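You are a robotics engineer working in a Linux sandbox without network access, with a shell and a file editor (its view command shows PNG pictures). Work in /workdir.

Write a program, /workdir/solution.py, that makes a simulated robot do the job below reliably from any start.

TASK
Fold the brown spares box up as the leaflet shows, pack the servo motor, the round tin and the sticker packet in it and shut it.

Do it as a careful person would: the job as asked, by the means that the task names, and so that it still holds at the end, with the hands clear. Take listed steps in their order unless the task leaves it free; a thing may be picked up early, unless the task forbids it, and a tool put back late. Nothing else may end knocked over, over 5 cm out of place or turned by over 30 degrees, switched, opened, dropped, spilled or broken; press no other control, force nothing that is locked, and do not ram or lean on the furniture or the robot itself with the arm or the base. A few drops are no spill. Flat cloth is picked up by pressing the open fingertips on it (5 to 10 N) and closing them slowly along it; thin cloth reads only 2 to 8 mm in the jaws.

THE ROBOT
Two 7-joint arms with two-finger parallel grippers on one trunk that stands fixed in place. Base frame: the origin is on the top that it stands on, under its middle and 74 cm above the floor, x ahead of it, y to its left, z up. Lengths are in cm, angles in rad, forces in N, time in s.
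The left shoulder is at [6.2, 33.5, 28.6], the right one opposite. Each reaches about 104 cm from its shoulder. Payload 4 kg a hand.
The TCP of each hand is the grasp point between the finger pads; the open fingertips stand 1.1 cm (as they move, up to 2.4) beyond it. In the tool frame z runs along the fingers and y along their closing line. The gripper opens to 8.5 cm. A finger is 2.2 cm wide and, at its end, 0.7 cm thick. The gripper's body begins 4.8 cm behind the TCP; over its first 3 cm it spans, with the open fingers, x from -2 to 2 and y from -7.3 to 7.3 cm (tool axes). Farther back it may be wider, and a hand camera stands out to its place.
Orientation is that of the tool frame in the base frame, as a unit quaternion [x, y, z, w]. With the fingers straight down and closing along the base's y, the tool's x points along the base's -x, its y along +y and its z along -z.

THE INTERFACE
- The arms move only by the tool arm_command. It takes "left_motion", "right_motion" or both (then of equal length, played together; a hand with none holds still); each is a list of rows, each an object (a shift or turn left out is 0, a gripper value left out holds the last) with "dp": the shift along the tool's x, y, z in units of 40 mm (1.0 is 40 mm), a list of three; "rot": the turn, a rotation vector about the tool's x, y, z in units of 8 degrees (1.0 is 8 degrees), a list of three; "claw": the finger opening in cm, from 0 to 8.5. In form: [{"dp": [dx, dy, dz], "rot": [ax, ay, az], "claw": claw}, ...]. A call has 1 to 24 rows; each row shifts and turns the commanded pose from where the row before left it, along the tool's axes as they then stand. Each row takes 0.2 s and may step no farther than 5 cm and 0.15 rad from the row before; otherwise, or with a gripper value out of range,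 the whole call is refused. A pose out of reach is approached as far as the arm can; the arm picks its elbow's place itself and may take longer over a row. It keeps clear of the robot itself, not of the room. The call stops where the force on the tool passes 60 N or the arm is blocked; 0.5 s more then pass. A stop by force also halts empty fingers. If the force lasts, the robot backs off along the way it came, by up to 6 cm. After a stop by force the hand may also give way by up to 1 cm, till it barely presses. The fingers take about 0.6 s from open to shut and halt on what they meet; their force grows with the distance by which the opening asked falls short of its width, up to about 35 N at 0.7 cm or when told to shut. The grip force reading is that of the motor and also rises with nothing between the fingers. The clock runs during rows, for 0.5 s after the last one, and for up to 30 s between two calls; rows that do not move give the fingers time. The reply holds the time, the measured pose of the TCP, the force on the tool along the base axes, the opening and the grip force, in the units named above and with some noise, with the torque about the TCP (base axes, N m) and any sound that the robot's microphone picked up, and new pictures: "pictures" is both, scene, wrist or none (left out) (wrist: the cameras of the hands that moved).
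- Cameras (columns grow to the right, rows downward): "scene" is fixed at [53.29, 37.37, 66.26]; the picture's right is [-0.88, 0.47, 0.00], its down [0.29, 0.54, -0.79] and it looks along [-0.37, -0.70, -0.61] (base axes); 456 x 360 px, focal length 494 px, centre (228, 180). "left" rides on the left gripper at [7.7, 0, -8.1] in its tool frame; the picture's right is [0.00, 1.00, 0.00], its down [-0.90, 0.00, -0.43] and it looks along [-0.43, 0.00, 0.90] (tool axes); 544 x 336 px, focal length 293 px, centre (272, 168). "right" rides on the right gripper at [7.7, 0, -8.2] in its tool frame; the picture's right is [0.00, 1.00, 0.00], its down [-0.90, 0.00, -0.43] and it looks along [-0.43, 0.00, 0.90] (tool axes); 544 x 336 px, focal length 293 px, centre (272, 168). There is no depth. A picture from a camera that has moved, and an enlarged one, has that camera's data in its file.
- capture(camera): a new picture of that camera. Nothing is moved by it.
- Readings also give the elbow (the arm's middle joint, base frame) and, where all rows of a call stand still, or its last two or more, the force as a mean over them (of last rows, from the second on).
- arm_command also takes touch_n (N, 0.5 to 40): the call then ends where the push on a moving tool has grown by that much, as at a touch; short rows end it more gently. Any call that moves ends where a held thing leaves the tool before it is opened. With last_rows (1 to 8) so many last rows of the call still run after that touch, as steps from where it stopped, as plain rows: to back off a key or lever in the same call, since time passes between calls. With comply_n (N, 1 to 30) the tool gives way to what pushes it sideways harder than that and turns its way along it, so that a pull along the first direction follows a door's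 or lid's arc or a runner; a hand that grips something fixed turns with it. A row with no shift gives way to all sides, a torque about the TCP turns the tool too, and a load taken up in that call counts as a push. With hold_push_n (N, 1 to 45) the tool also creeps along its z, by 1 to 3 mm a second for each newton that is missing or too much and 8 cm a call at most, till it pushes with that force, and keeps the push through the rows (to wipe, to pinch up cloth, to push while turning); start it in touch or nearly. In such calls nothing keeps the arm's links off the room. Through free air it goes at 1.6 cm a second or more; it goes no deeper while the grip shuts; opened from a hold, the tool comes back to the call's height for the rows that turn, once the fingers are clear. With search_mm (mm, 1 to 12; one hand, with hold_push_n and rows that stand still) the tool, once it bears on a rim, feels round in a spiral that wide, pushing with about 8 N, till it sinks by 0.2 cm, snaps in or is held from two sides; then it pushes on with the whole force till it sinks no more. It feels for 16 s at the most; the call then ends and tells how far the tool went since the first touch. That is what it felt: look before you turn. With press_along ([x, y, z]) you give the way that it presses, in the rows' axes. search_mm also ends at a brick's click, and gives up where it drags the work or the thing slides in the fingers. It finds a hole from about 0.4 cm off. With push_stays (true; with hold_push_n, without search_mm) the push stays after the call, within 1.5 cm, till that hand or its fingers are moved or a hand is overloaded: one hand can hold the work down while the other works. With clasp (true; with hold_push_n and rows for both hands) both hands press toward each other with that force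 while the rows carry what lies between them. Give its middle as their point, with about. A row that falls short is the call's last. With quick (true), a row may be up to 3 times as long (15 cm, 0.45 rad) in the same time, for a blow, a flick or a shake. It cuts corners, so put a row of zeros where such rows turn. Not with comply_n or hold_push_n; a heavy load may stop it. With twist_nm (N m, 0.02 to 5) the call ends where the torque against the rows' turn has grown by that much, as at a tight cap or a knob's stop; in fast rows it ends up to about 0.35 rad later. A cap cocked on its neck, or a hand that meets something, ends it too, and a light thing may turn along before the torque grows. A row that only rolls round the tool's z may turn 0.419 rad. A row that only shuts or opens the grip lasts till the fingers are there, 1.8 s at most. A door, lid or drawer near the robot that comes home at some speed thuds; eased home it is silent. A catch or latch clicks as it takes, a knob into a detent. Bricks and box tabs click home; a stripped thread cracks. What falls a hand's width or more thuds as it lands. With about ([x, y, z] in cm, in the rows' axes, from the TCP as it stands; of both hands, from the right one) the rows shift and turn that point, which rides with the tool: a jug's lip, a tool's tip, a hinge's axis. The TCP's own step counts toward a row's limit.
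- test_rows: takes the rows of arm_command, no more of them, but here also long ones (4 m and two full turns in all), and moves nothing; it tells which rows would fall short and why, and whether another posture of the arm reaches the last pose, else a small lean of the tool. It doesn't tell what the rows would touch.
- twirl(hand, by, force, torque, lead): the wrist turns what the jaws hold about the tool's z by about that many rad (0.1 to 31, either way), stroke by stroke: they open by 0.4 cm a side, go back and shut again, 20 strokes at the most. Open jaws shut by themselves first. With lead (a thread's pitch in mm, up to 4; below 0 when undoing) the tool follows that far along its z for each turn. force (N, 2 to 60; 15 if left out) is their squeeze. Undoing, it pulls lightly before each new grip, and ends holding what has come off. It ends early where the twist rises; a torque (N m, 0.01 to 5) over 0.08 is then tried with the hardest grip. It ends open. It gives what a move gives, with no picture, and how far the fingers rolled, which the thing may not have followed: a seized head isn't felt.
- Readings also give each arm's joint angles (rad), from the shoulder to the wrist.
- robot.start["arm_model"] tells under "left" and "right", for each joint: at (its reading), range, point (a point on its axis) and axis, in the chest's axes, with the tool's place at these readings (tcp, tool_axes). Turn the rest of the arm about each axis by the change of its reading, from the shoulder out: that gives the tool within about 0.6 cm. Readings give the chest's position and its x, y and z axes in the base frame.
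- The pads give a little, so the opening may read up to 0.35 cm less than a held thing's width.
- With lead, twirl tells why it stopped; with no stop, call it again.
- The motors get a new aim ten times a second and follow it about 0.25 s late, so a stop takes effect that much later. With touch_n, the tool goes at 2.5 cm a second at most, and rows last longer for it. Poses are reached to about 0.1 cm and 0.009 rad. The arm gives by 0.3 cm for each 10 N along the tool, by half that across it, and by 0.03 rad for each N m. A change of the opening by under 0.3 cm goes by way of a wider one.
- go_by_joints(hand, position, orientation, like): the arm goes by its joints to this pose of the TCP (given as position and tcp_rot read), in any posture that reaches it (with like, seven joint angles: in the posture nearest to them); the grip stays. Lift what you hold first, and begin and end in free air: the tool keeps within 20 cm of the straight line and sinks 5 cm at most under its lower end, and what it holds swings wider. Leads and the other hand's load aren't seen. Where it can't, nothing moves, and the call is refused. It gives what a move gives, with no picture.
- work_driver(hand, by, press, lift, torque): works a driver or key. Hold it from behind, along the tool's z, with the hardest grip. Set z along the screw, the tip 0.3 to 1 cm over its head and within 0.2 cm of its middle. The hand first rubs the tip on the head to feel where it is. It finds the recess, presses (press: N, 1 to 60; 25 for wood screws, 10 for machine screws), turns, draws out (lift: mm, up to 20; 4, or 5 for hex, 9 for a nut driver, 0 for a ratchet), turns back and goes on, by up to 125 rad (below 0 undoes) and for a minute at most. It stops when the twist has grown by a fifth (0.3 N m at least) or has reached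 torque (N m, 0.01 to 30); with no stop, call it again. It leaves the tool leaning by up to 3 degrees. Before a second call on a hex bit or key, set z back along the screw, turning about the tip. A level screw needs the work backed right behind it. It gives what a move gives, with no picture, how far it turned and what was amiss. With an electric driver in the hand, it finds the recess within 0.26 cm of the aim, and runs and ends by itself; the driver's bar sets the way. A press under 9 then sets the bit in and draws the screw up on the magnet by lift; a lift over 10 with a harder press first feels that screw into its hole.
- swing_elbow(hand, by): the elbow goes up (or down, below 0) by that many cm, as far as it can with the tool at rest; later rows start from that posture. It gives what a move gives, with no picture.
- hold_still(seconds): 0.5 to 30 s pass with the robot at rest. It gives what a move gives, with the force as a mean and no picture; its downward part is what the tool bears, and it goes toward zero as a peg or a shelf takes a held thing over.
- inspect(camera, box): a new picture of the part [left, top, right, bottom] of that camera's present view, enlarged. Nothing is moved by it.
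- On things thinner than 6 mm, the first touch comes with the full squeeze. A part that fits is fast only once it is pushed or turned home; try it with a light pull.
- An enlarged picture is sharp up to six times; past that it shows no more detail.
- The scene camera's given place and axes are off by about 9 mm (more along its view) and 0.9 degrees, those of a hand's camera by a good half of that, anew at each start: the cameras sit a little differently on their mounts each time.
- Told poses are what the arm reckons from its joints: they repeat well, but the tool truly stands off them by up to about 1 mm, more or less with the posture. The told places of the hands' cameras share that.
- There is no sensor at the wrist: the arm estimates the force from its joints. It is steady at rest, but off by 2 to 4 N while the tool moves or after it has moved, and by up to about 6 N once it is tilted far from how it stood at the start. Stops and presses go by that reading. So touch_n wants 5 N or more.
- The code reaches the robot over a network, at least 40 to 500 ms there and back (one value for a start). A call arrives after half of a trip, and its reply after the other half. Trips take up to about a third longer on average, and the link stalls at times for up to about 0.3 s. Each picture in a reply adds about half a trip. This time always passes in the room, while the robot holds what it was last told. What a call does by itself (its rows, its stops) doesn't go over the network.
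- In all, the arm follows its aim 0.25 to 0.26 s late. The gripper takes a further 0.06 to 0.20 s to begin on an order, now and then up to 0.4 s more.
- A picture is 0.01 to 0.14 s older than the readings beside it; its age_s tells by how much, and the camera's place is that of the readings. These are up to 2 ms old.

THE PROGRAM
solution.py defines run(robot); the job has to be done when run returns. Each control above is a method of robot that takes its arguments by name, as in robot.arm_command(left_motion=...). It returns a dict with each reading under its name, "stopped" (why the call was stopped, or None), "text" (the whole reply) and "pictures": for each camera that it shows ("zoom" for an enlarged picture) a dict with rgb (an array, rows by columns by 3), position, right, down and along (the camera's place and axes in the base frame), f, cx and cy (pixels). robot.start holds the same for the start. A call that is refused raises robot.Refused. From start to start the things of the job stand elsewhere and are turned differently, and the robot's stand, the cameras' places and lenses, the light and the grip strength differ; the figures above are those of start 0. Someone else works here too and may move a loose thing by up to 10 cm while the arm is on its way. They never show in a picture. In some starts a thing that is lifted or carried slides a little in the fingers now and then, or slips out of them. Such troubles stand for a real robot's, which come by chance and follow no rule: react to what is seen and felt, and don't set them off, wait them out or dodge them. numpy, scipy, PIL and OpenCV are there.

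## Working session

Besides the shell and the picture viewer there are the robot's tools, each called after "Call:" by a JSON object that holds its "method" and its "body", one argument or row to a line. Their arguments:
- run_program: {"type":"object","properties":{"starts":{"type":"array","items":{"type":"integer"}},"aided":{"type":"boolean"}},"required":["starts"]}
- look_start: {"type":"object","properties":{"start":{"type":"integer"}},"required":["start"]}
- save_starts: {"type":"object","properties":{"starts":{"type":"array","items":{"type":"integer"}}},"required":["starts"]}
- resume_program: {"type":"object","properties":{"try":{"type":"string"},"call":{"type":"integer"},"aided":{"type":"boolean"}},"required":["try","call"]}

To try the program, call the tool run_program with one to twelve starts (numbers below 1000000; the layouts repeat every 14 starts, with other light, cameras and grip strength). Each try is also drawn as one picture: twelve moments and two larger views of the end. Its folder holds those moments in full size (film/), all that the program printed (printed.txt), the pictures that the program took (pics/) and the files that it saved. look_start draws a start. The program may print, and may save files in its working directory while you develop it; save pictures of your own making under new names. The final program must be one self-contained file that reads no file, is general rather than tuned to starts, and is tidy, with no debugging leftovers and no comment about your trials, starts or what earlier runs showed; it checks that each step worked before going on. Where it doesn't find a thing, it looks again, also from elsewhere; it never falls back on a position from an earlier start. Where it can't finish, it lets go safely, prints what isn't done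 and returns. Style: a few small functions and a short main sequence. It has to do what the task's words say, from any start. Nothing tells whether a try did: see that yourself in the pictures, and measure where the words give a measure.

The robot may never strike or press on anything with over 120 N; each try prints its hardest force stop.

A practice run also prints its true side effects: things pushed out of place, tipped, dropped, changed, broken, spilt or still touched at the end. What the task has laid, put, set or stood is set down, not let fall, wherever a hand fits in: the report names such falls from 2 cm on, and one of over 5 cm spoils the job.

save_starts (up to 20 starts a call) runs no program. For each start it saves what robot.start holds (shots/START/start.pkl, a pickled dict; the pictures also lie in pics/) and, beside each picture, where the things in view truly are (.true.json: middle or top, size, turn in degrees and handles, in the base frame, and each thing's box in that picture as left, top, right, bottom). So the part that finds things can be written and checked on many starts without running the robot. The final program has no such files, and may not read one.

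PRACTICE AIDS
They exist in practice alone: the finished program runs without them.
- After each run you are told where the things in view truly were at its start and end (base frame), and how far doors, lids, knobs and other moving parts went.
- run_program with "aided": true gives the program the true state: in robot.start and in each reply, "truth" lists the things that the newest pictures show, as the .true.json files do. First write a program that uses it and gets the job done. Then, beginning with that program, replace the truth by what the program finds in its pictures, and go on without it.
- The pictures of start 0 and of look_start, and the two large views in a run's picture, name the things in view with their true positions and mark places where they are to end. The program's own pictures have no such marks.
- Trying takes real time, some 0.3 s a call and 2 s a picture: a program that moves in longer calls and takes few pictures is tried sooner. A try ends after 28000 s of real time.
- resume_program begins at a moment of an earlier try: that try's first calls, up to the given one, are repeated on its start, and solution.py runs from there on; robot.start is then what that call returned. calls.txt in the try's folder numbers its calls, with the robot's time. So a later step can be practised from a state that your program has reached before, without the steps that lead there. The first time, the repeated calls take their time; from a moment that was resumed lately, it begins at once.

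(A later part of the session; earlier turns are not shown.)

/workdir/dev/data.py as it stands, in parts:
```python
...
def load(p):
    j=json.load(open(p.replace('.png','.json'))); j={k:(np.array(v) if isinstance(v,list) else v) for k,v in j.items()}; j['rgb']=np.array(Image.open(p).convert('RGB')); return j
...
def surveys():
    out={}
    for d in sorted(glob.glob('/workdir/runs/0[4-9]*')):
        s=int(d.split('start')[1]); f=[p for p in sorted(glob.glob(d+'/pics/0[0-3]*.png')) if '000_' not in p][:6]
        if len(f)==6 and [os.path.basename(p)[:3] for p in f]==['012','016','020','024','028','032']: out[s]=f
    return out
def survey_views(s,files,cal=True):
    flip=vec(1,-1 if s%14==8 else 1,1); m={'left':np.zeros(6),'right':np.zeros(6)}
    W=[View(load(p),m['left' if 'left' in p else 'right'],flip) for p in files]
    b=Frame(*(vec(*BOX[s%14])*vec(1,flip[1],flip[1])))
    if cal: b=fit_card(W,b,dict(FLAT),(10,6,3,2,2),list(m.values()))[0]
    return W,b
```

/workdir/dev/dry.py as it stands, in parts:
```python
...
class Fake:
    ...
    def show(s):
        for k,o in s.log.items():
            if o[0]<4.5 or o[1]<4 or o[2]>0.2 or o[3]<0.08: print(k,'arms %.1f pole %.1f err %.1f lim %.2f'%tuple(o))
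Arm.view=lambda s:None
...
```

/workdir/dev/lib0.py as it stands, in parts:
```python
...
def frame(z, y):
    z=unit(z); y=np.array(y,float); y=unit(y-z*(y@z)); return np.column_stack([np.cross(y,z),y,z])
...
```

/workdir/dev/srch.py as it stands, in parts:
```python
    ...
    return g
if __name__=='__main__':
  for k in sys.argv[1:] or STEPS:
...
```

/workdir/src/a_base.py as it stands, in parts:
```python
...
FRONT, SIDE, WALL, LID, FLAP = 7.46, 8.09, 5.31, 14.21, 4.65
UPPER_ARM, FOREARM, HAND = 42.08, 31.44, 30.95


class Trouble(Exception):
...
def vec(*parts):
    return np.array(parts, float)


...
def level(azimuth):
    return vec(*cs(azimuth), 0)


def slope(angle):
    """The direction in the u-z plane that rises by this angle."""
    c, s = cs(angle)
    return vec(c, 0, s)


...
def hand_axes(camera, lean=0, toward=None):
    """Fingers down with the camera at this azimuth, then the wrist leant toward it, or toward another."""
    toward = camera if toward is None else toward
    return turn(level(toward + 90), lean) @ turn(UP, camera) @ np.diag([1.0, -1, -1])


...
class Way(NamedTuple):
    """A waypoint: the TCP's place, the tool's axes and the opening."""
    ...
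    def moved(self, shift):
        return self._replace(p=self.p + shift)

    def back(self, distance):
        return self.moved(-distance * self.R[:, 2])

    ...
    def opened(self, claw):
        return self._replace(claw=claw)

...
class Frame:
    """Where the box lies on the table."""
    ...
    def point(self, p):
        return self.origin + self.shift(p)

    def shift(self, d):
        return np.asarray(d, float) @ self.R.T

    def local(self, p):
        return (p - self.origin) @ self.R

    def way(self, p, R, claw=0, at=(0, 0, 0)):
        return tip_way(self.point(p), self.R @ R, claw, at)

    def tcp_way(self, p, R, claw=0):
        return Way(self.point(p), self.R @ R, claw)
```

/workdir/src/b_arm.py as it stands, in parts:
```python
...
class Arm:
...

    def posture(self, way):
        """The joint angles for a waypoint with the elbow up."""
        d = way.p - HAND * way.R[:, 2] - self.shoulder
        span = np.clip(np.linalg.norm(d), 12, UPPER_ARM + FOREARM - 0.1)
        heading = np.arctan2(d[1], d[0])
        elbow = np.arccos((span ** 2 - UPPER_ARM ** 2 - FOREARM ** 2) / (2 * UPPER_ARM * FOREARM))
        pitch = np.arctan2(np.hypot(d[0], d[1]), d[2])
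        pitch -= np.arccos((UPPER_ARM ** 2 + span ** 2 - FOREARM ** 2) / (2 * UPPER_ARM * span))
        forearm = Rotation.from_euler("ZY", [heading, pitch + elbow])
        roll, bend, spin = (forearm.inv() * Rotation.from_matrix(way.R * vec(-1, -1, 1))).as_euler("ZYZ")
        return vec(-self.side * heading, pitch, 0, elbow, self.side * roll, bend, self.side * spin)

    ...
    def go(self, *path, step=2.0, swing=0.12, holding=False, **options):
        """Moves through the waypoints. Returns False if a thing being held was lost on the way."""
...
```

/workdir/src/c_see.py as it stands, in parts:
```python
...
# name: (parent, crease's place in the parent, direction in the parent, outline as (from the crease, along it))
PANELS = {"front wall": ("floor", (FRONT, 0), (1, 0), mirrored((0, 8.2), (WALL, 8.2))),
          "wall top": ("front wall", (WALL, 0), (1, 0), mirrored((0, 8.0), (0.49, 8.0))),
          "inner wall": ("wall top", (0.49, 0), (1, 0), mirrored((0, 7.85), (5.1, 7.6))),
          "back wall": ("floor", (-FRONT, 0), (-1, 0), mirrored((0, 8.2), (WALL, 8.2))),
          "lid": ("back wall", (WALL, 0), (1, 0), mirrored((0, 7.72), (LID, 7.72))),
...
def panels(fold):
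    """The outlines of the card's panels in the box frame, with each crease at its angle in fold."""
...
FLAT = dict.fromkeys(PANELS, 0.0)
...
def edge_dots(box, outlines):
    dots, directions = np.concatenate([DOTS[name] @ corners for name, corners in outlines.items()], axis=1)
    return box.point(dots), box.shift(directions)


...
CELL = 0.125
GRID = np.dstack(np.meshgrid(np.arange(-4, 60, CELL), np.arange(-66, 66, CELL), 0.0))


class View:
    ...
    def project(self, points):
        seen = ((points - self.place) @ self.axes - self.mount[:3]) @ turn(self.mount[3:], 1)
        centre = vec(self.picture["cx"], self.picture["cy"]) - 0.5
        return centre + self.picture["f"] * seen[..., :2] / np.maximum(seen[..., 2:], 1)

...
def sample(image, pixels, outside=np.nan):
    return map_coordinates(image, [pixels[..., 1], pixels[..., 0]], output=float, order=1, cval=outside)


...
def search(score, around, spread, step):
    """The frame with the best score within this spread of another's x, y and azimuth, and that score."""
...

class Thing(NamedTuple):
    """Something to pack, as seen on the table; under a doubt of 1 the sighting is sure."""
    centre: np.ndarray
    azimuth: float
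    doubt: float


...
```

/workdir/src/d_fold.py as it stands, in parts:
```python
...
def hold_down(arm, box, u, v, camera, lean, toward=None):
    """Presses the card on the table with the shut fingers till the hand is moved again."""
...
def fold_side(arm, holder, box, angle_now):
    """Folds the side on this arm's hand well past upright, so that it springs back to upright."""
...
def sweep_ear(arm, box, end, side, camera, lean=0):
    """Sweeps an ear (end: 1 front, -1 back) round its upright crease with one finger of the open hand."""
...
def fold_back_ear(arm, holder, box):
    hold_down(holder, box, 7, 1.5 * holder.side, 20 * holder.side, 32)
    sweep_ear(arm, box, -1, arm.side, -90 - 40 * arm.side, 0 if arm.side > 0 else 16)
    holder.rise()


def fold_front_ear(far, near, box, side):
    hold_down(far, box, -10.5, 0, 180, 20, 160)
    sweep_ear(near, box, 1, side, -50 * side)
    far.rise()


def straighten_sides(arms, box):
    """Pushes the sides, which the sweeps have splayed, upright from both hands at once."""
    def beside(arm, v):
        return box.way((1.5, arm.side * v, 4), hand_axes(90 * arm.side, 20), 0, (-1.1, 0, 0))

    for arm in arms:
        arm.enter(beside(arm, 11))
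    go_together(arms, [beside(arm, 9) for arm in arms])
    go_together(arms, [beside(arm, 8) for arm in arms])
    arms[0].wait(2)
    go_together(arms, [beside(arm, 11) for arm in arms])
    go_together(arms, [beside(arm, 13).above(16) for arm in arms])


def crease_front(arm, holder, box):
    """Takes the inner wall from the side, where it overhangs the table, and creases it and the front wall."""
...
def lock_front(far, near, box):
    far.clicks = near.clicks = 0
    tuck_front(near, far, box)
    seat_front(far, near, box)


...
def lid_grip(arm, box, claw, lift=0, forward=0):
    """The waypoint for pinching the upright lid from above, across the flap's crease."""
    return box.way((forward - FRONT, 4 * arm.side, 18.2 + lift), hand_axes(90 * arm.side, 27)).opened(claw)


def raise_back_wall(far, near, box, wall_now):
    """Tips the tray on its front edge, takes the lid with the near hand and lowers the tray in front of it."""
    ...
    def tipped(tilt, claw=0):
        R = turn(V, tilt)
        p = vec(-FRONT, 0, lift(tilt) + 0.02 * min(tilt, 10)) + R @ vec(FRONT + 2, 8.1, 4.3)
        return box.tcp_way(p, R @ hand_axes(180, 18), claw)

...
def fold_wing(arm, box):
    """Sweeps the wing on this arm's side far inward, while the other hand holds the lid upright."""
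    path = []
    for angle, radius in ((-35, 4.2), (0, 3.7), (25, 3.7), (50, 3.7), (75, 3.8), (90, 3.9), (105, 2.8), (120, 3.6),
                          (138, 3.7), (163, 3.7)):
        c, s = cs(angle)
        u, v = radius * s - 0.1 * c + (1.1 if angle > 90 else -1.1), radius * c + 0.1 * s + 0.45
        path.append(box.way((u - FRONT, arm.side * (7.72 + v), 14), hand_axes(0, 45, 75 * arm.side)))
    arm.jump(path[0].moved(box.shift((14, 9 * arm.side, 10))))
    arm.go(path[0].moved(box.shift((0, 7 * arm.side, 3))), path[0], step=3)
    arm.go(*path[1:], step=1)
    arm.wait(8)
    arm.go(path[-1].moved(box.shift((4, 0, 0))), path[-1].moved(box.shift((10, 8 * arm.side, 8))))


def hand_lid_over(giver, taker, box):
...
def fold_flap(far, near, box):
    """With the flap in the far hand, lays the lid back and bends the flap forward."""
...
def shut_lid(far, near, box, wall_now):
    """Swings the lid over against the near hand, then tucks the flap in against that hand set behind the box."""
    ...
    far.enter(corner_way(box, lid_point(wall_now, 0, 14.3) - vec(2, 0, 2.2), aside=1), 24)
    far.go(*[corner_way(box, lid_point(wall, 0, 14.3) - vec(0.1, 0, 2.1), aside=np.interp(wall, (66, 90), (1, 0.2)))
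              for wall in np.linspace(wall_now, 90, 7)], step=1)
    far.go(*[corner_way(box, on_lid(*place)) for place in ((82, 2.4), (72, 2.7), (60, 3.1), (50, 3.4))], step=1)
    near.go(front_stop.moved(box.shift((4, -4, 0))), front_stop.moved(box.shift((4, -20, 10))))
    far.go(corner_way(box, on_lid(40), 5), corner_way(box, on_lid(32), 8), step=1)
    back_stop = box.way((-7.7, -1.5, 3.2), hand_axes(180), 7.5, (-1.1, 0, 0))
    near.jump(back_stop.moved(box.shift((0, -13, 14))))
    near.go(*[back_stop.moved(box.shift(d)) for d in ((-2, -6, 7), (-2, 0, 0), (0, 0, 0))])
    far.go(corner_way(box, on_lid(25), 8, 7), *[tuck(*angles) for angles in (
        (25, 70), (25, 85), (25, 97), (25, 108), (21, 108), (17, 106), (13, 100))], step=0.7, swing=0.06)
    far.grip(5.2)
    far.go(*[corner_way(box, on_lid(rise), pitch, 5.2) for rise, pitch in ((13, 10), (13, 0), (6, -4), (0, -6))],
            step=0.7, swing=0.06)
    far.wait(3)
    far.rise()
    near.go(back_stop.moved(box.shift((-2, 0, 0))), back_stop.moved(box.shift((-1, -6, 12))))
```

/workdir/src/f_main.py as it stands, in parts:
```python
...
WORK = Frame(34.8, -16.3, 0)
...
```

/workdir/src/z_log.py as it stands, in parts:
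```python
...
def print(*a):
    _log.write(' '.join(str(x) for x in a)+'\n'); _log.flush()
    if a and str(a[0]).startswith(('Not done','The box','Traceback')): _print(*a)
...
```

View /workdir/pics/m.png

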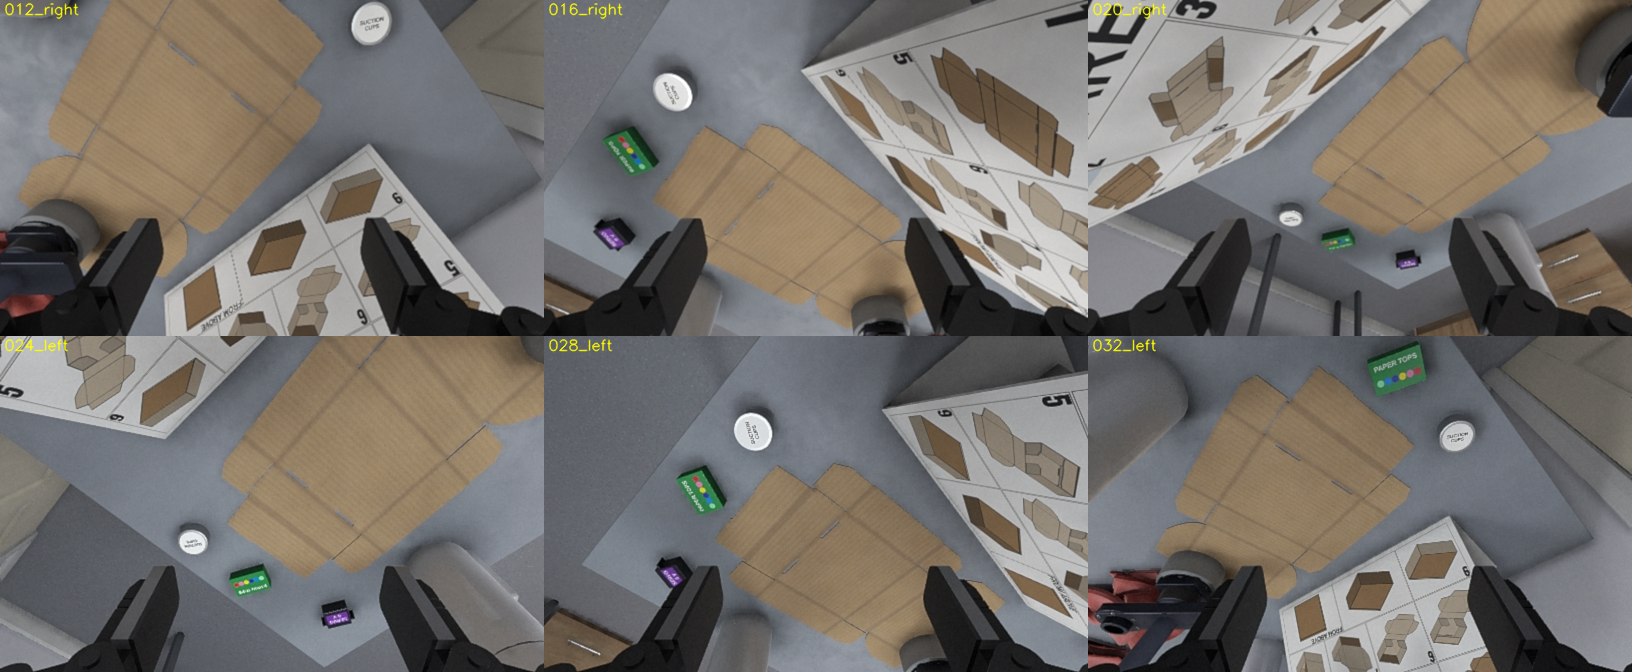

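```bash
cd /workdir; cat > dev/t8.py <<'E'
exec(open('/workdir/dev/data.py').read())
def find_edge(views, box):
    line=np.outer(np.linspace(-35,25,41),V)
    best=Frame(box.origin[0]+27,box.origin[1],box.azimuth)
    for width,spread,step in((1.2,(22,0,40),(1,1,2.5)),(0.4,(1.5,0,3),(0.25,1,0.5))):
        def score(placed):
            total=0
            for v in views:
                a,b=(v.project(placed(line+d*width*U)) for d in(-1,1))
                bare=np.maximum(sample(v.brown,a),sample(v.brown,b))<0.8
                steps=[np.nansum(bare*np.clip(sample(i,a)-sample(i,b),-0.12,0.12),1) for i in(v.light,v.red,v.yellow)]
                total=total+np.linalg.norm(steps,axis=0)
            return total
        best,sc=search(score,best,spread,step)
    return best,sc
for s,f in surveys().items():
    W,b=survey_views(s,f); t=time.time(); l,sc=find_edge(W,b); print(s,s%14,l.pose,'N',round(l.origin@level(l.azimuth),1),round(sc,1),round(time.time()-t,1),flush=True)
E
python3 dev/t8.py
```

```text
19 5 [ 44.9 -21.    0.7] N 44.7 16.6 0.1
20 6 [ 45.1 -28.7   0.6] N 44.8 13.8 0.1
23 9 [ 45.  -15.7  -0.1] N 45.1 20.6 0.1
26 12 [ 44.8 -25.9  -0.2] N 44.9 13.1 0.1
28 0 [ 44.8 -21.9   0.3] N 44.6 14.4 0.1
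29 1 [ 45.2 -27.5   0.3] N 45.1 19.8 0.1
17 3 [ 44.8 -20.6  -0.8] N 45.0 8.7 0.1
18 4 [ 44.8 -22.7   0. ] N 44.8 14.5 0.1
21 7 [ 45.2 -25.6   0.3] N 45.0 13.7 0.1
24 10 [ 45.1 -20.6  -0.7] N 45.3 18.9 0.1
25 11 [ 45.2 -26.8   0.7] N 44.9 15.2 0.1
27 13 [ 44.9 -26.8   0.6] N 44.6 11.2 0.1
42 0 [ 44.7 -21.8   0.4] N 44.6 13.9 0.2
22 8 [ 60.9 -16.4 -44.6] N 54.9 11.4 0.1
36 8 [ 60.8 -16.4 -44.1] N 55.0 11.4 0.1
50 8 [ 61.3 -16.3 -45.6] N 54.6 11.4 0.1
8 8 [ 60.4 -16.4 -44.1] N 54.8 11.6 0.1
```

```bash
cd /workdir; cat > dev/t9.py <<'E'
import json,glob
for s in range(14):
    T={}
    for f in glob.glob(f'/workdir/shots/{s}/pics/*.true.json'):
        j=json.load(open(f)); j=j if isinstance(j,list) else j.get('things',j)
        for t in j: T[t['name']]=t
    print(s,*[f"{k[:5]}{[round(x) for x in T[k]['centre'][:2]]}{T[k].get('yaw')}" for k in ('leaflet','servo motor','round tin','sticker packet') if k in T])
E
python3 dev/t9.py
```

```text
0 servo[27, -43]102.0 round[38, -46]-90.0 stick[19, -45]147.0
1 servo[40, -48]-19.0 round[31, -51]-116.0 stick[19, -52]-176.0
2 servo[39, -39]-164.0 round[30, -38]153.0 stick[18, -39]-51.0
3 servo[29, -41]-92.0 round[38, -40]-11.0
4 servo[41, -44]-32.0 round[30, -42]-117.0 stick[19, -43]-51.0
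5 servo[39, -40]166.0 round[31, -42]123.0 stick[21, -40]115.0
6 servo[38, -50]115.0 round[29, -50]124.0 stick[21, -49]-49.0
7 servo[39, -50]-85.0 round[26, -48]65.0
8 leafl[34, -7]-139.0 servo[20, 42]19.0 round[42, 28]11.0 stick[34, 35]19.0
9 servo[34, -39]120.0 round[25, -37]89.0
10 servo[33, -41]-68.0 round[41, -44]-127.0 stick[23, -42]119.0
11 servo[38, -48]120.0 round[28, -47]-157.0 stick[20, -48]-157.0
12 servo[37, -48]53.0 round[19, -43]145.0 stick[21, -52]-57.0
13 servo[39, -50]110.0 round[29, -47]-131.0 stick[19, -50]-15.0
```

```bash
cd /workdir; cat > dev/t7.py <<'E'
exec(open('/workdir/dev/data.py').read())
def find_leaflet(views, box):
    def border(inset):
        across=np.r_[np.linspace(-19,19,12),np.repeat((21-inset,inset-21),6)]
        up=np.r_[np.full(12,inset),np.tile(np.linspace(2,20,6),2)]
        return 8.7*U+np.outer(across,V)+np.outer(up,slope(122.3))
    best=Frame(27,0,0)
    for width,spread,step in((3,(33,45,180),(3,3,12)),(1,(4,4,12),(1,1,3)),(0.4,(1,1,3),(0.33,0.33,1))):
        imgs=[(cv2.GaussianBlur(cv2.dilate(v.pale,np.ones((int(7*width)|1,)*2)),(0,0),2*width),cv2.GaussianBlur(v.light,(0,0),2*width)) for v in views]
        def score(placed):
            a,b=placed(border(1.2*width)),placed(border(-1.2*width))
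            st=sum(np.nan_to_num(np.clip(sample(i,v.project(a))-sample(o,v.project(b)),-0.25,0.25)) for v,(i,o) in zip(views,imgs))
            return np.minimum(st[:,:12].sum(1),2*st[:,12:].sum(1))
        best,sc=search(score,best,spread,step)
    return best,sc
for s,f in surveys().items():
    W,b=survey_views(s,f); t=time.time(); l,sc=find_leaflet(W,b); print(s,s%14,l.pose,round(sc,1),round(time.time()-t,1),flush=True)
E
python3 dev/t7.py
```

```text
19 5 [ 17.7 -30.4 -99. ] 3.0 0.5
20 6 [  22.6  -39.  -138. ] 1.0 0.5
23 9 [  24.   -27.4 -102. ] 3.2 0.5
26 12 [   3.   -23.4 -179. ] 4.8 0.4
28 0 [  2.3  -4.  185. ] 3.9 0.5
29 1 [ 36.3 -25.3  -2. ] 4.3 0.5
17 3 [ 23.3 -32.4 -88. ] 3.3 0.4
18 4 [ 20.3 -33.  -93. ] 2.2 0.5
21 7 [  12.  -49. -172.] 1.9 0.4
24 10 [ 25. -33. -98.] 2.6 0.5
25 11 [  2.7 -13.3 180. ] 4.6 0.5
27 13 [  19.  -42. -144.] 2.1 0.5
42 0 [ 26.  -38.7 -83. ] 2.4 0.5
22 8 [  34.     6.7 -132. ] 10.8 0.5
36 8 [  33.6    7.  -131. ] 13.9 0.6
50 8 [  33.7    7.7 -130. ] 10.6 0.6
8 8 [  33.7    7.  -131. ] 14.3 0.6
```

```bash
cd /workdir; mkdir -p dev/src_v2; cp src/*.py dev/src_v2/; python3 - <<'E'
import re
def sub(path, old, new):
    s=open(path).read(); assert s.count(old)==1,(path,old,s.count(old)); open(path,'w').write(s.replace(old,new))
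sub('src/c_see.py','''class Thing(NamedTuple):''','''def find_table_edge(views, box):
    """The table's edge ahead of the card, as a frame on it whose u points off the table."""
    def score(placed):
        total = 0
        for view in views:
            inner, outer = (view.project(placed(np.linspace(-35 * V, 25 * V, 41) + u * U)) for u in (-width, width))
            bare = np.maximum(sample(view.brown, inner), sample(view.brown, outer)) < 0.8
            steps = [sample(image, inner) - sample(image, outer) for image in (view.light, view.red, view.yellow)]
            total += np.linalg.norm(np.nansum(bare * np.clip(steps, -0.12, 0.12), 2), axis=0)
        return total

    edge = Frame(*box.pose + (27, 0, 0))
    for width, spread, step in ((1.2, (22, 0, 40), (1, 1, 2.5)), (0.4, (1.5, 0, 3), (0.25, 1, 0.5))):
        edge, _ = search(score, edge, spread, step)
    return edge


def find_leaflet(views):
    """The frame under the leaflet's white board with u toward its reader, or None if it does not stand in view."""
    def border(inset):
        foot = [v * V + inset * BOARD_SLOPE for v in np.linspace(-19, 19, 12)]
        sides = [v * V + r * BOARD_SLOPE for v in (BOARD[1] - inset, inset - BOARD[1]) for r in np.linspace(2, 20, 6)]
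        return BOARD[0] * U + np.array(foot + sides)

    def score(placed):
        inner, outer = placed(border(1.2 * width)), placed(border(-1.2 * width))
        steps = [sample(paper, view.project(inner)) - sample(ground, view.project(outer))
                 for view, (paper, ground) in zip(views, images)]
        foot, sides = np.split(np.nansum(np.clip(steps, -0.25, 0.25), 0), 2, axis=1)
        return np.minimum(foot.sum(1), 2 * sides.sum(1))

    board = Frame(27, 0, 0)
    for width, spread, step in ((3, (33, 45, 180), (3, 3, 12)), (1, (4, 4, 12), (1, 1, 3)), (0.4, (1, 1, 3), (0.33, 0.33, 1))):
        images = [[cv2.GaussianBlur(image, (0, 0), 2 * width)
                   for image in (cv2.dilate(view.pale, np.ones([int(7 * width) | 1] * 2)), view.light)] for view in views]
        board, contrast = search(score, board, spread, step)
    return board if contrast > 7 else None


class Thing(NamedTuple):''')
sub('src/c_see.py','''GRID = np.dstack(np.meshgrid(np.arange(-4, 60, CELL), np.arange(-66, 66, CELL), 0.0))
''','''GRID = np.dstack(np.meshgrid(np.arange(4, 68, CELL), np.arange(-66, 10, CELL), 0.0))
BOARD, BOARD_SLOPE = (8.7, 21, 27.5), slope(122.3)  # the leaflet's half depth, half width and height
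''')
sub('src/d_fold.py','''    hold_down(holder, box, 7, 1.5 * holder.side, 20 * holder.side, 32)
    sweep_ear(arm, box, -1, arm.side, -90 - 40 * arm.side, 0 if arm.side > 0 else 16)''','''    hold_down(holder, box, 5, 4.5 * holder.side, 90 * holder.side, 22)
    sweep_ear(arm, box, -1, arm.side, -90 - 40 * arm.side, 0 if arm.side > 0 else 20)''')
E
cat > src/e_0room.py <<'E'
# ---------------------------------------------------------------- room to work

class Room(NamedTuple):
    """What bounds the work: the table's edge and the leaflet."""
    edge: Frame
    leaflet: Frame

    def inside(self, points):
        return -self.edge.local(points)[..., 0]

    def gap(self, points):
        """How far points are from the leaflet."""
        if not self.leaflet:
            return np.full(points.shape[:-1], np.inf)
        u, v, z = np.moveaxis(self.leaflet.local(points), -1, 0)
        ahead = (u - BOARD[0]) * BOARD_SLOPE[2] - z * BOARD_SLOPE[0]
        return np.linalg.norm(np.maximum([ahead, -u - BOARD[0], np.abs(v) - BOARD[1], z - BOARD[2]], 0), axis=0)


def hand_balls(way):
    """Balls (x, y, z, radius) that fill fingertips, knuckles, camera and wrist."""
    tips = [(x, side * (way.claw / 2 + 0.35), 1, 0.45) for x in (-0.7, 0.7) for side in (-1, 1)]
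    balls = vec(*tips, (0, 5, -5.5, 2), (0, -5, -5.5, 2), (7.8, 0, -8.8, 2.5), (6, 3, -13.6, 2.2), (6, -3, -13.6, 2.2),
                (0, 0, -11, 3.8), (0, 0, -20, 3.8), (0, 0, -HAND, 5))
    return np.column_stack([way.p + balls[:, :3] @ way.R.T, balls[:, 3]])


class StandIn(Arm):
    """Takes an arm's place in a rehearsal: it moves nothing and notes where the hand would be."""

    def __init__(self, arm):
        self.name, self.side, self.flip, self.shoulder = arm.name, arm.side, arm.flip, arm.shoulder
        self.clicks, self.balls = 0, []

    @property
    def pose(self):
        return self.aim.opened(max(self.aim.claw, 0.4))

    def call(self, control, **arguments):
        return {"stopped": "touch_n" in arguments, "text": ""}

    def note(self, reply):
        pass

    def jump(self, way):
        self.aim = way
        self.rows([way])

    def rows(self, ways):
        self.balls += map(hand_balls, ways[::-3])


def choose_site(last, room, stand_ins, card, borne, jutting):
    """The last site, or if that is cramped the best one near it, for what the stand-ins did in the box frame."""
    def margin(placed):
        margins = [room.inside(placed(borne)), -room.inside(placed(jutting)), room.gap(placed(card[::3])) - 0.7]
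        for arm in stand_ins:
            balls = np.array(arm.balls)
            margins.append(arm.spare_reach(placed(balls[:, -1, :3])))
            margins.append(room.gap(placed(np.vstack(balls)[:, :3])) - np.vstack(balls)[:, 3])
        return np.hstack(margins).min(1)

    def score(placed):
        return np.minimum(margin(placed), 2) - np.linalg.norm(placed(borne) - last.point(borne), axis=2).mean(1) / 20

    if search(margin, last, (0, 0, 0), (1, 1, 1))[1] > 0.5:
        return last
    site, _ = search(score, Frame(34, -22, -12), (12, 14, 48), (2, 2, 6))
    return search(score, site, (2, 2, 6), (0.5, 0.5, 2))[0]


E
python3 - <<'E'
def sub(path, old, new):
    s=open(path).read(); assert s.count(old)==1,(path,old,s.count(old)); open(path,'w').write(s.replace(old,new))
sub('/workdir/src/b_arm.py','''    def posture(self, way):''','''    def spare_reach(self, wrists):
        """How much nearer to the shoulder or farther from it the wrist could be."""
        span = np.linalg.norm(wrists - self.shoulder, axis=-1)
        return np.minimum(span - 24.4, UPPER_ARM + FOREARM - 0.2 - span)

    def posture(self, way):''')
sub('/workdir/src/a_base.py','''    def back(self, distance):''','''    def wrist(self):
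        return self.back(HAND).p

    def back(self, distance):''')
sub('/workdir/src/b_arm.py','d = way.p - HAND * way.R[:, 2] - self.shoulder','d = way.wrist() - self.shoulder')
sub('/workdir/src/a_base.py','''    def way(self, p, R, claw=0, at=(0, 0, 0)):''','''    def toward(self, other, share):
        return Frame(*self.pose + share * (other.pose - self.pose))

    def way(self, p, R, claw=0, at=(0, 0, 0)):''')
E
cat > dev/p1.py <<'E'
exec(open('/workdir/dev/data.py').read())
class A: pass
def arms():
    out=[]
    for n,s in(('left',1),('right',-1)):
        a=A(); a.name,a.side,a.flip,a.shoulder=n,s,vec(1,1,1),vec(6,33*s,28.58); out.append(StandIn(a))
    return out
B=Frame(0,0,0)
def held(a): a.jump(lid_grip(a,B,0))
ST={'side+':lambda l,r:fold_side(l,r,B,0),'side-':lambda l,r:fold_side(r,l,B,0),'be+':lambda l,r:fold_back_ear(l,r,B),'be-':lambda l,r:fold_back_ear(r,l,B),
 'fe+':lambda l,r:fold_front_ear(l,r,B,1),'fe-':lambda l,r:fold_front_ear(l,r,B,-1),'straight':lambda l,r:straighten_sides((l,r),B),'crease':lambda l,r:crease_front(r,l,B),
 'lock':lambda l,r:lock_front(l,r,B),'raise':lambda l,r:raise_back_wall(l,r,B,0),'wing+':lambda l,r:(held(r),fold_wing(l,B),hand_lid_over(r,l,B)),
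 'wing-':lambda l,r:(held(l),fold_wing(r,B)),'flap':lambda l,r:(held(l),fold_flap(l,r,B)),'shut':lambda l,r:shut_lid(l,r,B,32)}
F1=dict(FLAT); F2={**FLAT,**{k:90 for k in FLAT if 'ear' in k or 'side' in k}}; F3={**F2,'front wall':90,'wall top':90,'inner wall':90}; F4={**F3,'back wall':32,'wing+':95,'wing-':95,'flap':60}
P=lambda *p:np.array([(*q,0) for q in p]).reshape(-1,3)
G=[(list(ST)[:7],F1,P((0,15),(0,-15),(6,5),(6,-5)),P()),(['crease'],F2,P((4,0)),P((15,-8),(15,-16))),(list(ST)[8:13],F3,P((8.5,8),(8.5,-8)),P()),(['shut'],F4,P((8.5,8),(8.5,-8)),P())]
def reh(keys):
    a=arms()
    for k in keys:
        with suppress(Trouble): ST[k](*a)
    return a
def report(site,room,keys,fold,borne,jut,lim=2):
    card=edge_dots(B,panels(fold))[0]
    print('  ',site.pose,'borne',room.inside(site.point(borne)),'jut',-room.inside(site.point(jut)),'card %.1f'%(room.gap(site.point(card)).min()-0.7),'base %.1f'%(np.linalg.norm(site.point(card)[:,:2]-(6,-33),axis=1).min()-5),'pole %.1f'%(np.linalg.norm(site.point(card)[:,:2],axis=1).min()-5.5))
    for k in keys:
        o=[]
        for a in reh([k]):
            b=np.array(a.balls); r=a.spare_reach(site.point(b[:,-1,:3])); g=room.gap(site.point(b[...,:3]))-b[...,3]
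            if r.min()<lim: o.append(f'{a.name[0]} reach {r.min():.1f} @{b[r.argmin(),:4,:3].mean(0)}')
            if g.min()<lim: i,j=np.unravel_index(g.argmin(),g.shape); o.append(f'{a.name[0]} leaf {g.min():.1f} ball{j} @{b[i,:4,:3].mean(0)}')
        if o: print('      ',k,*o)
if __name__=='__main__':
  for room in (Room(Frame(44.7,-20,0),None),Room(Frame(60.8,-16.4,-44.5),Frame(33.8,7,-131))):
    site=WORK
    for keys,fold,borne,jut in G:
        t=time.time(); site=choose_site(site,room,reh(keys),edge_dots(B,panels(fold))[0],borne,jut); print(keys,round(time.time()-t,1))
        report(site,room,keys,fold,borne,jut)
E
python3 dev/p1.py
```

```text
['side+', 'side-', 'be+', 'be-', 'fe+', 'fe-', 'straight'] 0.0
   [ 34.8 -16.3   0. ] borne [9.9 9.9 3.9 3.9] jut [] card inf base 1.1 pole 5.2
       be- r reach 1.5 @[-7.8 -2.4  1.9]
['crease'] 0.0
   [ 34.8 -16.3   0. ] borne [5.9] jut [5.1 5.1] card inf base 1.1 pole 5.2
['lock', 'raise', 'wing+', 'wing-', 'flap'] 0.0
   [ 34.8 -16.3   0. ] borne [1.4 1.4] jut [] card inf base 1.1 pole 5.2
['shut'] 0.0
   [ 31. -10. -40.] borne [ 2.  12.3] jut [] card inf base 20.6 pole 2.4
['side+', 'side-', 'be+', 'be-', 'fe+', 'fe-', 'straight'] 0.5
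   [ 34.  -20.5  32. ] borne [30.8  1.7 19.7 10. ] jut [] card -0.7 base -3.7 pole 17.6
       be- r reach -0.3 @[-7.8 -2.4  1.9]
       fe+ r leaf -0.7 ball5 @[8.5 7.9 1. ]
['crease'] 0.1
   [ 34.5 -23.  -10. ] borne [10.8] jut [2.8 7.3] card 2.0 base -1.9 pole 6.9
['lock', 'raise', 'wing+', 'wing-', 'flap'] 0.5
   [ 33. -24.  -2.] borne [13.6  2.8] jut [] card 3.0 base -4.2 pole 8.5
['shut'] 0.1
   [ 37.5 -24.   28. ] borne [16.4  1.1] jut [] card 1.5 base 3.0 pole 25.6
       shut l leaf 1.6 ball7 @[5.7 1.7 8. ] r reach 0.5 @[-10.7  -2.4   5.4] r leaf 0.9 ball5 @[8.8 0.  2. ]
```

```bash
cd /workdir; python3 - <<'E'
def sub(path, old, new):
    s=open(path).read(); assert s.count(old)==1,(path,old,s.count(old)); open(path,'w').write(s.replace(old,new))
sub('/workdir/src/e_0room.py','''            margins.append(arm.spare_reach(placed(balls[:, -1, :3])))
''','''            margins.append(np.linalg.norm(placed(card[::3]) - arm.shoulder * (1, 1, 0), axis=2) - 5)
            margins.append(arm.spare_reach(placed(balls[:, -1, :3])))
''')
E
cat > dev/p2.py <<'E'
exec(open('/workdir/dev/p1.py').read().split("if __name__")[0])
import sys
R8=Room(Frame(60.8,-16.4,-44.5),Frame(33.8,7,-131)); R0=Room(Frame(44.7,-20,0),None)
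for room,g,pose in eval(sys.argv[1]): print(g); report(Frame(*pose),room,*G[g])
E
python3 dev/p1.py | tail -n +10; python3 dev/p2.py "[(R0,3,(34.8,-16.3,0)),(R0,3,(35.9,-16.3,0)),(R8,0,(40,-30,-35)),(R8,0,(39,-28,-28)),(R8,0,(38,-25,-18))]"
```

```text
['side+', 'side-', 'be+', 'be-', 'fe+', 'fe-', 'straight'] 0.6
   [ 43.5 -25.  -38. ] borne [ 8.   4.6  0.9 -0.2] jut [] card -0.7 base 12.1 pole 12.6
       side+ l leaf -0.7 ball5 @[ 0.  15.5  2.3]
       side- r reach 0.3 @[  0.  -14.1   2.4]
       be+ l leaf -0.5 ball1 @[-7.7  9.1  0.8]
       be- l reach 0.5 @[ 5.   4.  17.1]
       straight l leaf 1.3 ball5 @[ 1.5 12.5  4.9]
['crease'] 0.2
   [ 43. -26. -22.] borne [2.3] jut [11. 14.] card 2.8 base 5.7 pole 12.6
['lock', 'raise', 'wing+', 'wing-', 'flap'] 0.6
   [ 25.5 -29.5  10. ] borne [17.6  4.5] jut [] card 10.8 base 2.0 pole 15.7
['shut'] 0.2
   [ 20. -15. -52.] borne [20.6 22.7] jut [] card 5.7 base 9.0 pole -5.3
       shut l reach 1.4 @[-21.8   4.5   9. ] l leaf 1.4 ball6 @[-21.8   4.5   9. ] r reach 1.4 @[ -9.8 -11.   14.2]
3
   [ 34.8 -16.3   0. ] borne [1.4 1.4] jut [] card inf base 5.3 pole 8.5
       shut r reach -0.2 @[-10.8  -3.9   6.5]
3
   [ 35.9 -16.3   0. ] borne [0.3 0.3] jut [] card inf base 5.9 pole 9.4
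       shut r reach 0.6 @[-10.8  -3.9   6.5]
0
   [ 40. -30. -35.] borne [ 7.8  2.8  0.2 -1.4] jut [] card 1.5 base 4.8 pole 12.8
       side+ l leaf -0.2 ball5 @[ 0.  15.5  2.3]
       be- l reach 0.2 @[ 5.   4.  17.1] r reach 0.8 @[-9.3 -6.2  1.6]
0
   [ 39. -28. -28.] borne [11.7  3.2  3.1  0.2] jut [] card 0.9 base 2.9 pole 10.5
       side+ l leaf -2.9 ball10 @[ 0.  15.5  2.3]
       be- r reach 0.9 @[-9.3 -6.2  1.6]
       straight l leaf -0.5 ball6 @[ 1.5 13.5 10. ]
0
   [ 38. -25. -18.] borne [16.9  3.5  7.1  2.6] jut [] card -0.7 base 1.2 pole 8.2
       side+ l leaf -3.5 ball9 @[ 0.  15.5  2.3]
       side- l leaf 1.3 ball6 @[-0.   3.4  1. ]
       be- l leaf -0.2 ball6 @[5. 4. 1.] r reach 1.3 @[-7.8 -2.4  1.9]
       straight l leaf -2.5 ball6 @[ 1.5 12.5  4.9]
```

```bash
cd /workdir; cat > src/e_0room.py <<'E'
# ---------------------------------------------------------------- room to work

class Room(NamedTuple):
    """What bounds the work: the table's edge and the leaflet."""
    edge: Frame
    leaflet: Frame

    def inside(self, points):
        """How far points lie within the table's edge."""
        return -self.edge.local(points)[..., 0]

    def gap(self, points):
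        """How far points are from the leaflet."""
        if not self.leaflet:
            return np.full(points.shape[:-1], np.inf)
        u, v, z = np.moveaxis(self.leaflet.local(points), -1, 0)
        ahead = (u - BOARD[0]) * BOARD_SLOPE[2] - z * BOARD_SLOPE[0]
        return np.linalg.norm(np.maximum([ahead, -u - BOARD[0], np.abs(v) - BOARD[1], z - BOARD[2]], 0), axis=0)


def hand_balls(way):
    """Balls (x, y, z, radius) that fill the fingertips, the knuckles, the camera and last the wrist."""
    tips = [(x, side * (way.claw / 2 + 0.35), 1, 0.45) for x in (-0.7, 0.7) for side in (-1, 1)]
    balls = vec(*tips, (0, 5, -5.5, 2), (0, -5, -5.5, 2), (7.8, 0, -8.8, 2.5), (6, 3, -13.6, 2.2), (6, -3, -13.6, 2.2),
                (0, 0, -11, 3.8), (0, 0, -20, 3.8), (0, 0, -HAND, 5))
    return np.column_stack([way.p + balls[:, :3] @ way.R.T, balls[:, 3]])


def card_points(fold):
    """Points along the panels' edges and at their middles, in the box frame."""
    outlines = panels(fold)
    return np.vstack([edge_dots(ORIGIN, outlines)[0][::3], *[corners.mean(0) for corners in outlines.values()]])


class StandIn(Arm):
    """Takes an arm's place in a rehearsal: it moves nothing and notes where the hand would be and would touch down."""

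    def __init__(self, arm):
        self.name, self.side, self.flip, self.shoulder = arm.name, arm.side, arm.flip, arm.shoulder
        self.clicks, self.balls, self.touches = 0, [], []

    @property
    def pose(self):
        return self.aim.opened(max(self.aim.claw, 0.4))

    def call(self, control, **arguments):
        return {"stopped": None, "text": ""}

    def note(self, reply):
        pass

    def rows(self, ways):
        self.balls += map(hand_balls, ways[::-3])

    def jump(self, way):
        self.aim = way
        self.rows([way])

    def touch(self, direction, depth, force=6):
        self.touches.append(hand_balls(self.aim)[:4, :3].mean(0))
        self.jump(self.aim.moved(direction))
        return True


def choose_site(room, stand_ins, fold, start, usual):
    """Where the box is to lie for what was rehearsed: as usual or, if that is cramped, with more room near its start."""
    card, balls = card_points(fold), np.vstack([np.vstack(arm.balls) for arm in stand_ins])
    sunk = balls[balls[:, 2] - balls[:, 3] < -0.6]
    borne = [(6.5, v, 0) for v in (-7, 7)] if fold["front wall"] > 80 else [(3, 0, 0)]
    borne = vec(*borne, *[point for arm in stand_ins for point in arm.touches])

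    def margin(placed):
        margins = [room.inside(placed(borne)) - 1, -room.inside(placed(sunk[:, :3])) - sunk[:, 3],
                   room.gap(placed(balls[:, :3])) - balls[:, 3]]
        margins += [room.gap(share * placed(card) + (1 - share) * start.point(card)) - 0.5 for share in (0.5, 1)]
        margins += [arm.spare_reach(placed(np.array(arm.balls)[:, -1, :3])) for arm in stand_ins]
        margins += [np.linalg.norm(placed(card) - foot, axis=2) - 5 for foot in FEET]
        return np.hstack(margins).min(1)

    def score(placed):
        return np.minimum(margin(placed), 2.5) - np.linalg.norm(placed(card) - start.point(card), axis=2).mean(1) / 12

    if search(margin, usual, (0, 0, 0), (1, 1, 1))[1] > 0.8:
        return usual
    site, _ = search(score, Frame(34, -22, start.azimuth), (12, 14, 42), (2, 2, 6))
    return search(score, site, (2, 2, 6), (0.5, 0.5, 2))[0]


E
python3 - <<'E'
def sub(path, old, new):
    s=open(path).read(); assert s.count(old)==1,(path,old,s.count(old)); open(path,'w').write(s.replace(old,new))
sub('/workdir/src/a_base.py','''        return Way(self.point(p), self.R @ R, claw)
''','''        return Way(self.point(p), self.R @ R, claw)


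ORIGIN = Frame(0, 0, 0)
''')
sub('/workdir/src/a_base.py','''UPPER_ARM, FOREARM, HAND = 42.08, 31.44, 30.95
''','''UPPER_ARM, FOREARM, HAND = 42.08, 31.44, 30.95
FEET = (0, 0, 0), (6, -33, 0)  # of the trunk and of the near arm
''')
sub('/workdir/src/d_fold.py','for d in ((-2, -6, 7), (-2, 0, 0), (0, 0, 0))]','for d in ((-2, -5, 8), (-1.3, 0, 1), (0, 0, 0))]')
sub('/workdir/src/d_fold.py','near.go(back_stop.moved(box.shift((-2, 0, 0))), back_stop.moved(box.shift((-1, -6, 12))))','near.go(back_stop.moved(box.shift((-1.3, 0, 1))), back_stop.moved(box.shift((-1, -6, 12))))')
E
cat > dev/p1.py <<'E'
exec(open('/workdir/dev/data.py').read())
class A: pass
def arms():
    out=[]
    for n,s in(('left',1),('right',-1)):
        a=A(); a.name,a.side,a.flip,a.shoulder=n,s,vec(1,1,1),vec(6,33*s,28.58); out.append(StandIn(a))
    return out
B=ORIGIN
def held(a): a.jump(lid_grip(a,B,0))
ST={'side+':lambda l,r:fold_side(l,r,B,0),'side-':lambda l,r:fold_side(r,l,B,0),'be+':lambda l,r:fold_back_ear(l,r,B),'be-':lambda l,r:fold_back_ear(r,l,B),
 'fe+':lambda l,r:fold_front_ear(l,r,B,1),'fe-':lambda l,r:fold_front_ear(l,r,B,-1),'straight':lambda l,r:straighten_sides((l,r),B),'crease':lambda l,r:crease_front(r,l,B),
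 'lock':lambda l,r:lock_front(l,r,B),'raise':lambda l,r:raise_back_wall(l,r,B,0),'wing+':lambda l,r:(held(r),fold_wing(l,B),hand_lid_over(r,l,B)),
 'wing-':lambda l,r:(held(l),fold_wing(r,B)),'flap':lambda l,r:(held(l),fold_flap(l,r,Frame(1.1,0,0))),'shut':lambda l,r:shut_lid(l,r,B,32)}
F1=dict(FLAT); F1b={**FLAT,'side+':90,'side-':90}; F2={**FLAT,**{k:90 for k in FLAT if 'ear' in k or 'side' in k}}; F3={**F2,'front wall':90,'wall top':90,'inner wall':90}; F4={**F3,'back wall':32,'wing+':95,'wing-':95,'flap':60}
G=[(['side+'],F1),(['side-'],{**F1,'side+':90})]+[([k],F1b) for k in list(ST)[2:6]]+[(['straight'],F2),(['crease'],F2),(['lock'],{**F2,'front wall':36,'inner wall':50}),(list(ST)[9:13],F3),(['shut'],F4)]
def reh(keys):
    a=arms()
    for k in keys:
        with suppress(Trouble): ST[k](*a)
    return a
def report(site,room,keys,fold,lim=2):
    card=site.point(card_points(fold)); a=reh(keys); balls=np.vstack([np.vstack(x.balls) for x in a]); sunk=balls[balls[:, 2] - balls[:, 3] < -0.6]
    borne=vec(*([(6.5, v, 0) for v in (-7, 7)] if fold["front wall"] > 80 else [(3, 0, 0)]),*[p for x in a for p in x.touches])
    m=dict(borne=room.inside(site.point(borne))-1,jut=-room.inside(site.point(sunk[:,:3]))-sunk[:,3],card=room.gap(card)-0.5,pole=np.linalg.norm(card,axis=1)-5,base=np.linalg.norm(card-FEET[1],axis=1)-5)
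    o=[f'{k} {v.min():.1f}' for k,v in m.items() if len(v) and v.min()<lim]
    for k in keys:
        for a in reh([k]):
            b=np.array(a.balls); r=a.spare_reach(site.point(b[:,-1,:3])); g=room.gap(site.point(b[...,:3]))-b[...,3]
            if r.min()<lim: o.append(f'| {k} {a.name[0]} reach {r.min():.1f} @{b[r.argmin(),:4,:3].mean(0)}')
            if g.min()<lim: i,j=np.unravel_index(g.argmin(),g.shape); o.append(f'| {k} {a.name[0]} leaf {g.min():.1f} ball{j} @{b[i,:4,:3].mean(0)}')
    print(keys[0],site.pose,*o)
R8=Room(Frame(60.8,-16.4,-44.5),Frame(33.8,7,-131)); R0=Room(Frame(44.7,-20,0),None)
if __name__=='__main__':
  for room,start in ((R0,Frame(25,-27.7,20)),(R8,Frame(19.9,-16.3,-50))):
    site=WORK
    for keys,fold in G:
        site=choose_site(room,reh(keys),fold,start,site)
        report(site,room,keys,fold,2.5)
        if keys[0]=='raise': site=Frame(*site.point(1.1*U)[:2],site.azimuth)
        start=site
E
time python3 dev/p1.py
```

```text
side+ [ 34.8 -16.3   0. ] base 1.1
side- [ 34.8 -16.3   0. ] base 1.1
be+ [ 34.8 -16.3   0. ] base 1.1
be- [ 34.8 -16.3   0. ] base 1.1 | be- r reach 1.5 @[-7.8 -2.4  1.9]
fe+ [ 34.8 -16.3   0. ] base 1.1
fe- [ 34.8 -16.3   0. ] base 1.1
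straight [ 34.8 -16.3   0. ] base 1.1
crease [ 34.8 -16.3   0. ] base 1.1
lock [ 34.8 -16.3   0. ] borne 1.7 base 1.1
raise [ 34.8 -16.3   0. ] borne 2.4 base 1.1
shut [ 35.9 -16.3   0. ] borne 1.3 | shut r reach 1.5 @[-10.4  -3.5   7.5]
side+ [ 39. -31. -40.] borne 1.3 | side+ l leaf 1.3 ball5 @[ 0.  15.5  2.3] | side+ r reach 1.2 @[-0.  -3.4  2. ]
side- [ 40. -27. -30.] | side- l leaf 2.5 ball6 @[-0.   3.4  2. ]
be+ [ 38. -26. -30.]
be- [ 40. -26. -22.]
fe+ [ 40. -26. -22.]
fe- [ 40. -26. -22.]
straight [ 37.5 -30.5 -34. ] | straight l leaf 2.4 ball8 @[ 1.5 12.5  4.9]
crease [ 40. -28. -24.]
lock [ 37.5 -23.5 -20. ]
raise [ 32. -22. -14.] base -0.3 | raise l reach -0.2 @[-0.7  8.1  6.2] | raise r reach 0.2 @[-7.5 -4.6 19.4] | wing+ l leaf -0.3 ball8 @[-3.8 20.5 21.5] | wing+ r reach 0.2 @[-7.5 -4.6 19.4] | wing- r reach 1.9 @[-10.8 -12.5  15. ]
shut [ 38.5 -22.5  -6. ] borne 1.2 card 1.0 | shut l reach 1.4 @[5.7 1.7 8. ] | shut l leaf 1.4 ball6 @[5.7 1.7 8. ] | shut r reach 1.3 @[-10.4  -3.5   7.5]
real	0m2.305s
user	0m2.060s
sys	0m0.431s
```

```bash
cd /workdir; python3 - <<'E'
def sub(path, old, new):
    s=open(path).read(); assert s.count(old)==1,(path,old,s.count(old)); open(path,'w').write(s.replace(old,new))
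sub('/workdir/src/d_fold.py','''    arm.jump(path[0].moved(box.shift((14, 9 * arm.side, 10))))
    arm.go(path[0].moved(box.shift((0, 7 * arm.side, 3))), path[0], step=3)''','''    arm.jump(path[0].moved(box.shift((14, 6 * arm.side, 10))))
    arm.go(path[0].moved(box.shift((0, 4.5 * arm.side, 3))), path[0], step=3)''')
sub('/workdir/src/d_fold.py','R @ hand_axes(180, 18), claw','R @ hand_axes(180, 22), claw')
sub('/workdir/src/e_0room.py','axis=2) - 5 for foot','axis=2) - 4 for foot')
E
sed -i 's/axis=1)-5/axis=1)-4/g' dev/p1.py; python3 dev/p1.py | tail -3; sed -i 's/hand_axes(90 \* arm.side, 27)).opened/hand_axes(90 * arm.side, 24)).opened/' src/d_fold.py;  python3 dev/p1.py | tail -3; sed -i 's/hand_axes(90 \* arm.side, 24)).opened/hand_axes(90 * arm.side, 27)).opened/' src/d_fold.py
```

```text
lock [ 37.5 -24.  -18. ]
raise [ 37.5 -22.5  -2. ] borne 1.8 card 0.9 base 1.2 | raise l reach 0.9 @[-0.6  8.1  6.2] | raise l leaf 2.3 ball1 @[ 8.9 16.1 19.4] | wing+ l leaf 1.0 ball8 @[-1.5 18.  22.6]
shut [ 38.  -22.5  -8. ] borne 1.6 card 1.2 | shut l reach 1.0 @[5.7 1.7 8. ] | shut l leaf 1.7 ball6 @[5.7 1.7 8. ] | shut r reach 0.9 @[-10.4  -3.5   7.5]
lock [ 37.5 -24.  -18. ]
raise [ 33. -21. -12.] card 1.6 base 1.1 | raise l reach 1.7 @[-0.6  8.1  6.2] | raise r reach 1.5 @[-7.5 -4.6 19.4] | wing+ l leaf 0.9 ball8 @[-1.5 18.  22.6] | wing+ r reach 1.5 @[-7.5 -4.6 19.4]
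shut [ 38.5 -22.5  -6. ] borne 1.2 card 1.0 | shut l reach 1.4 @[5.7 1.7 8. ] | shut l leaf 1.4 ball6 @[5.7 1.7 8. ] | shut r reach 1.3 @[-10.4  -3.5   7.5]
```

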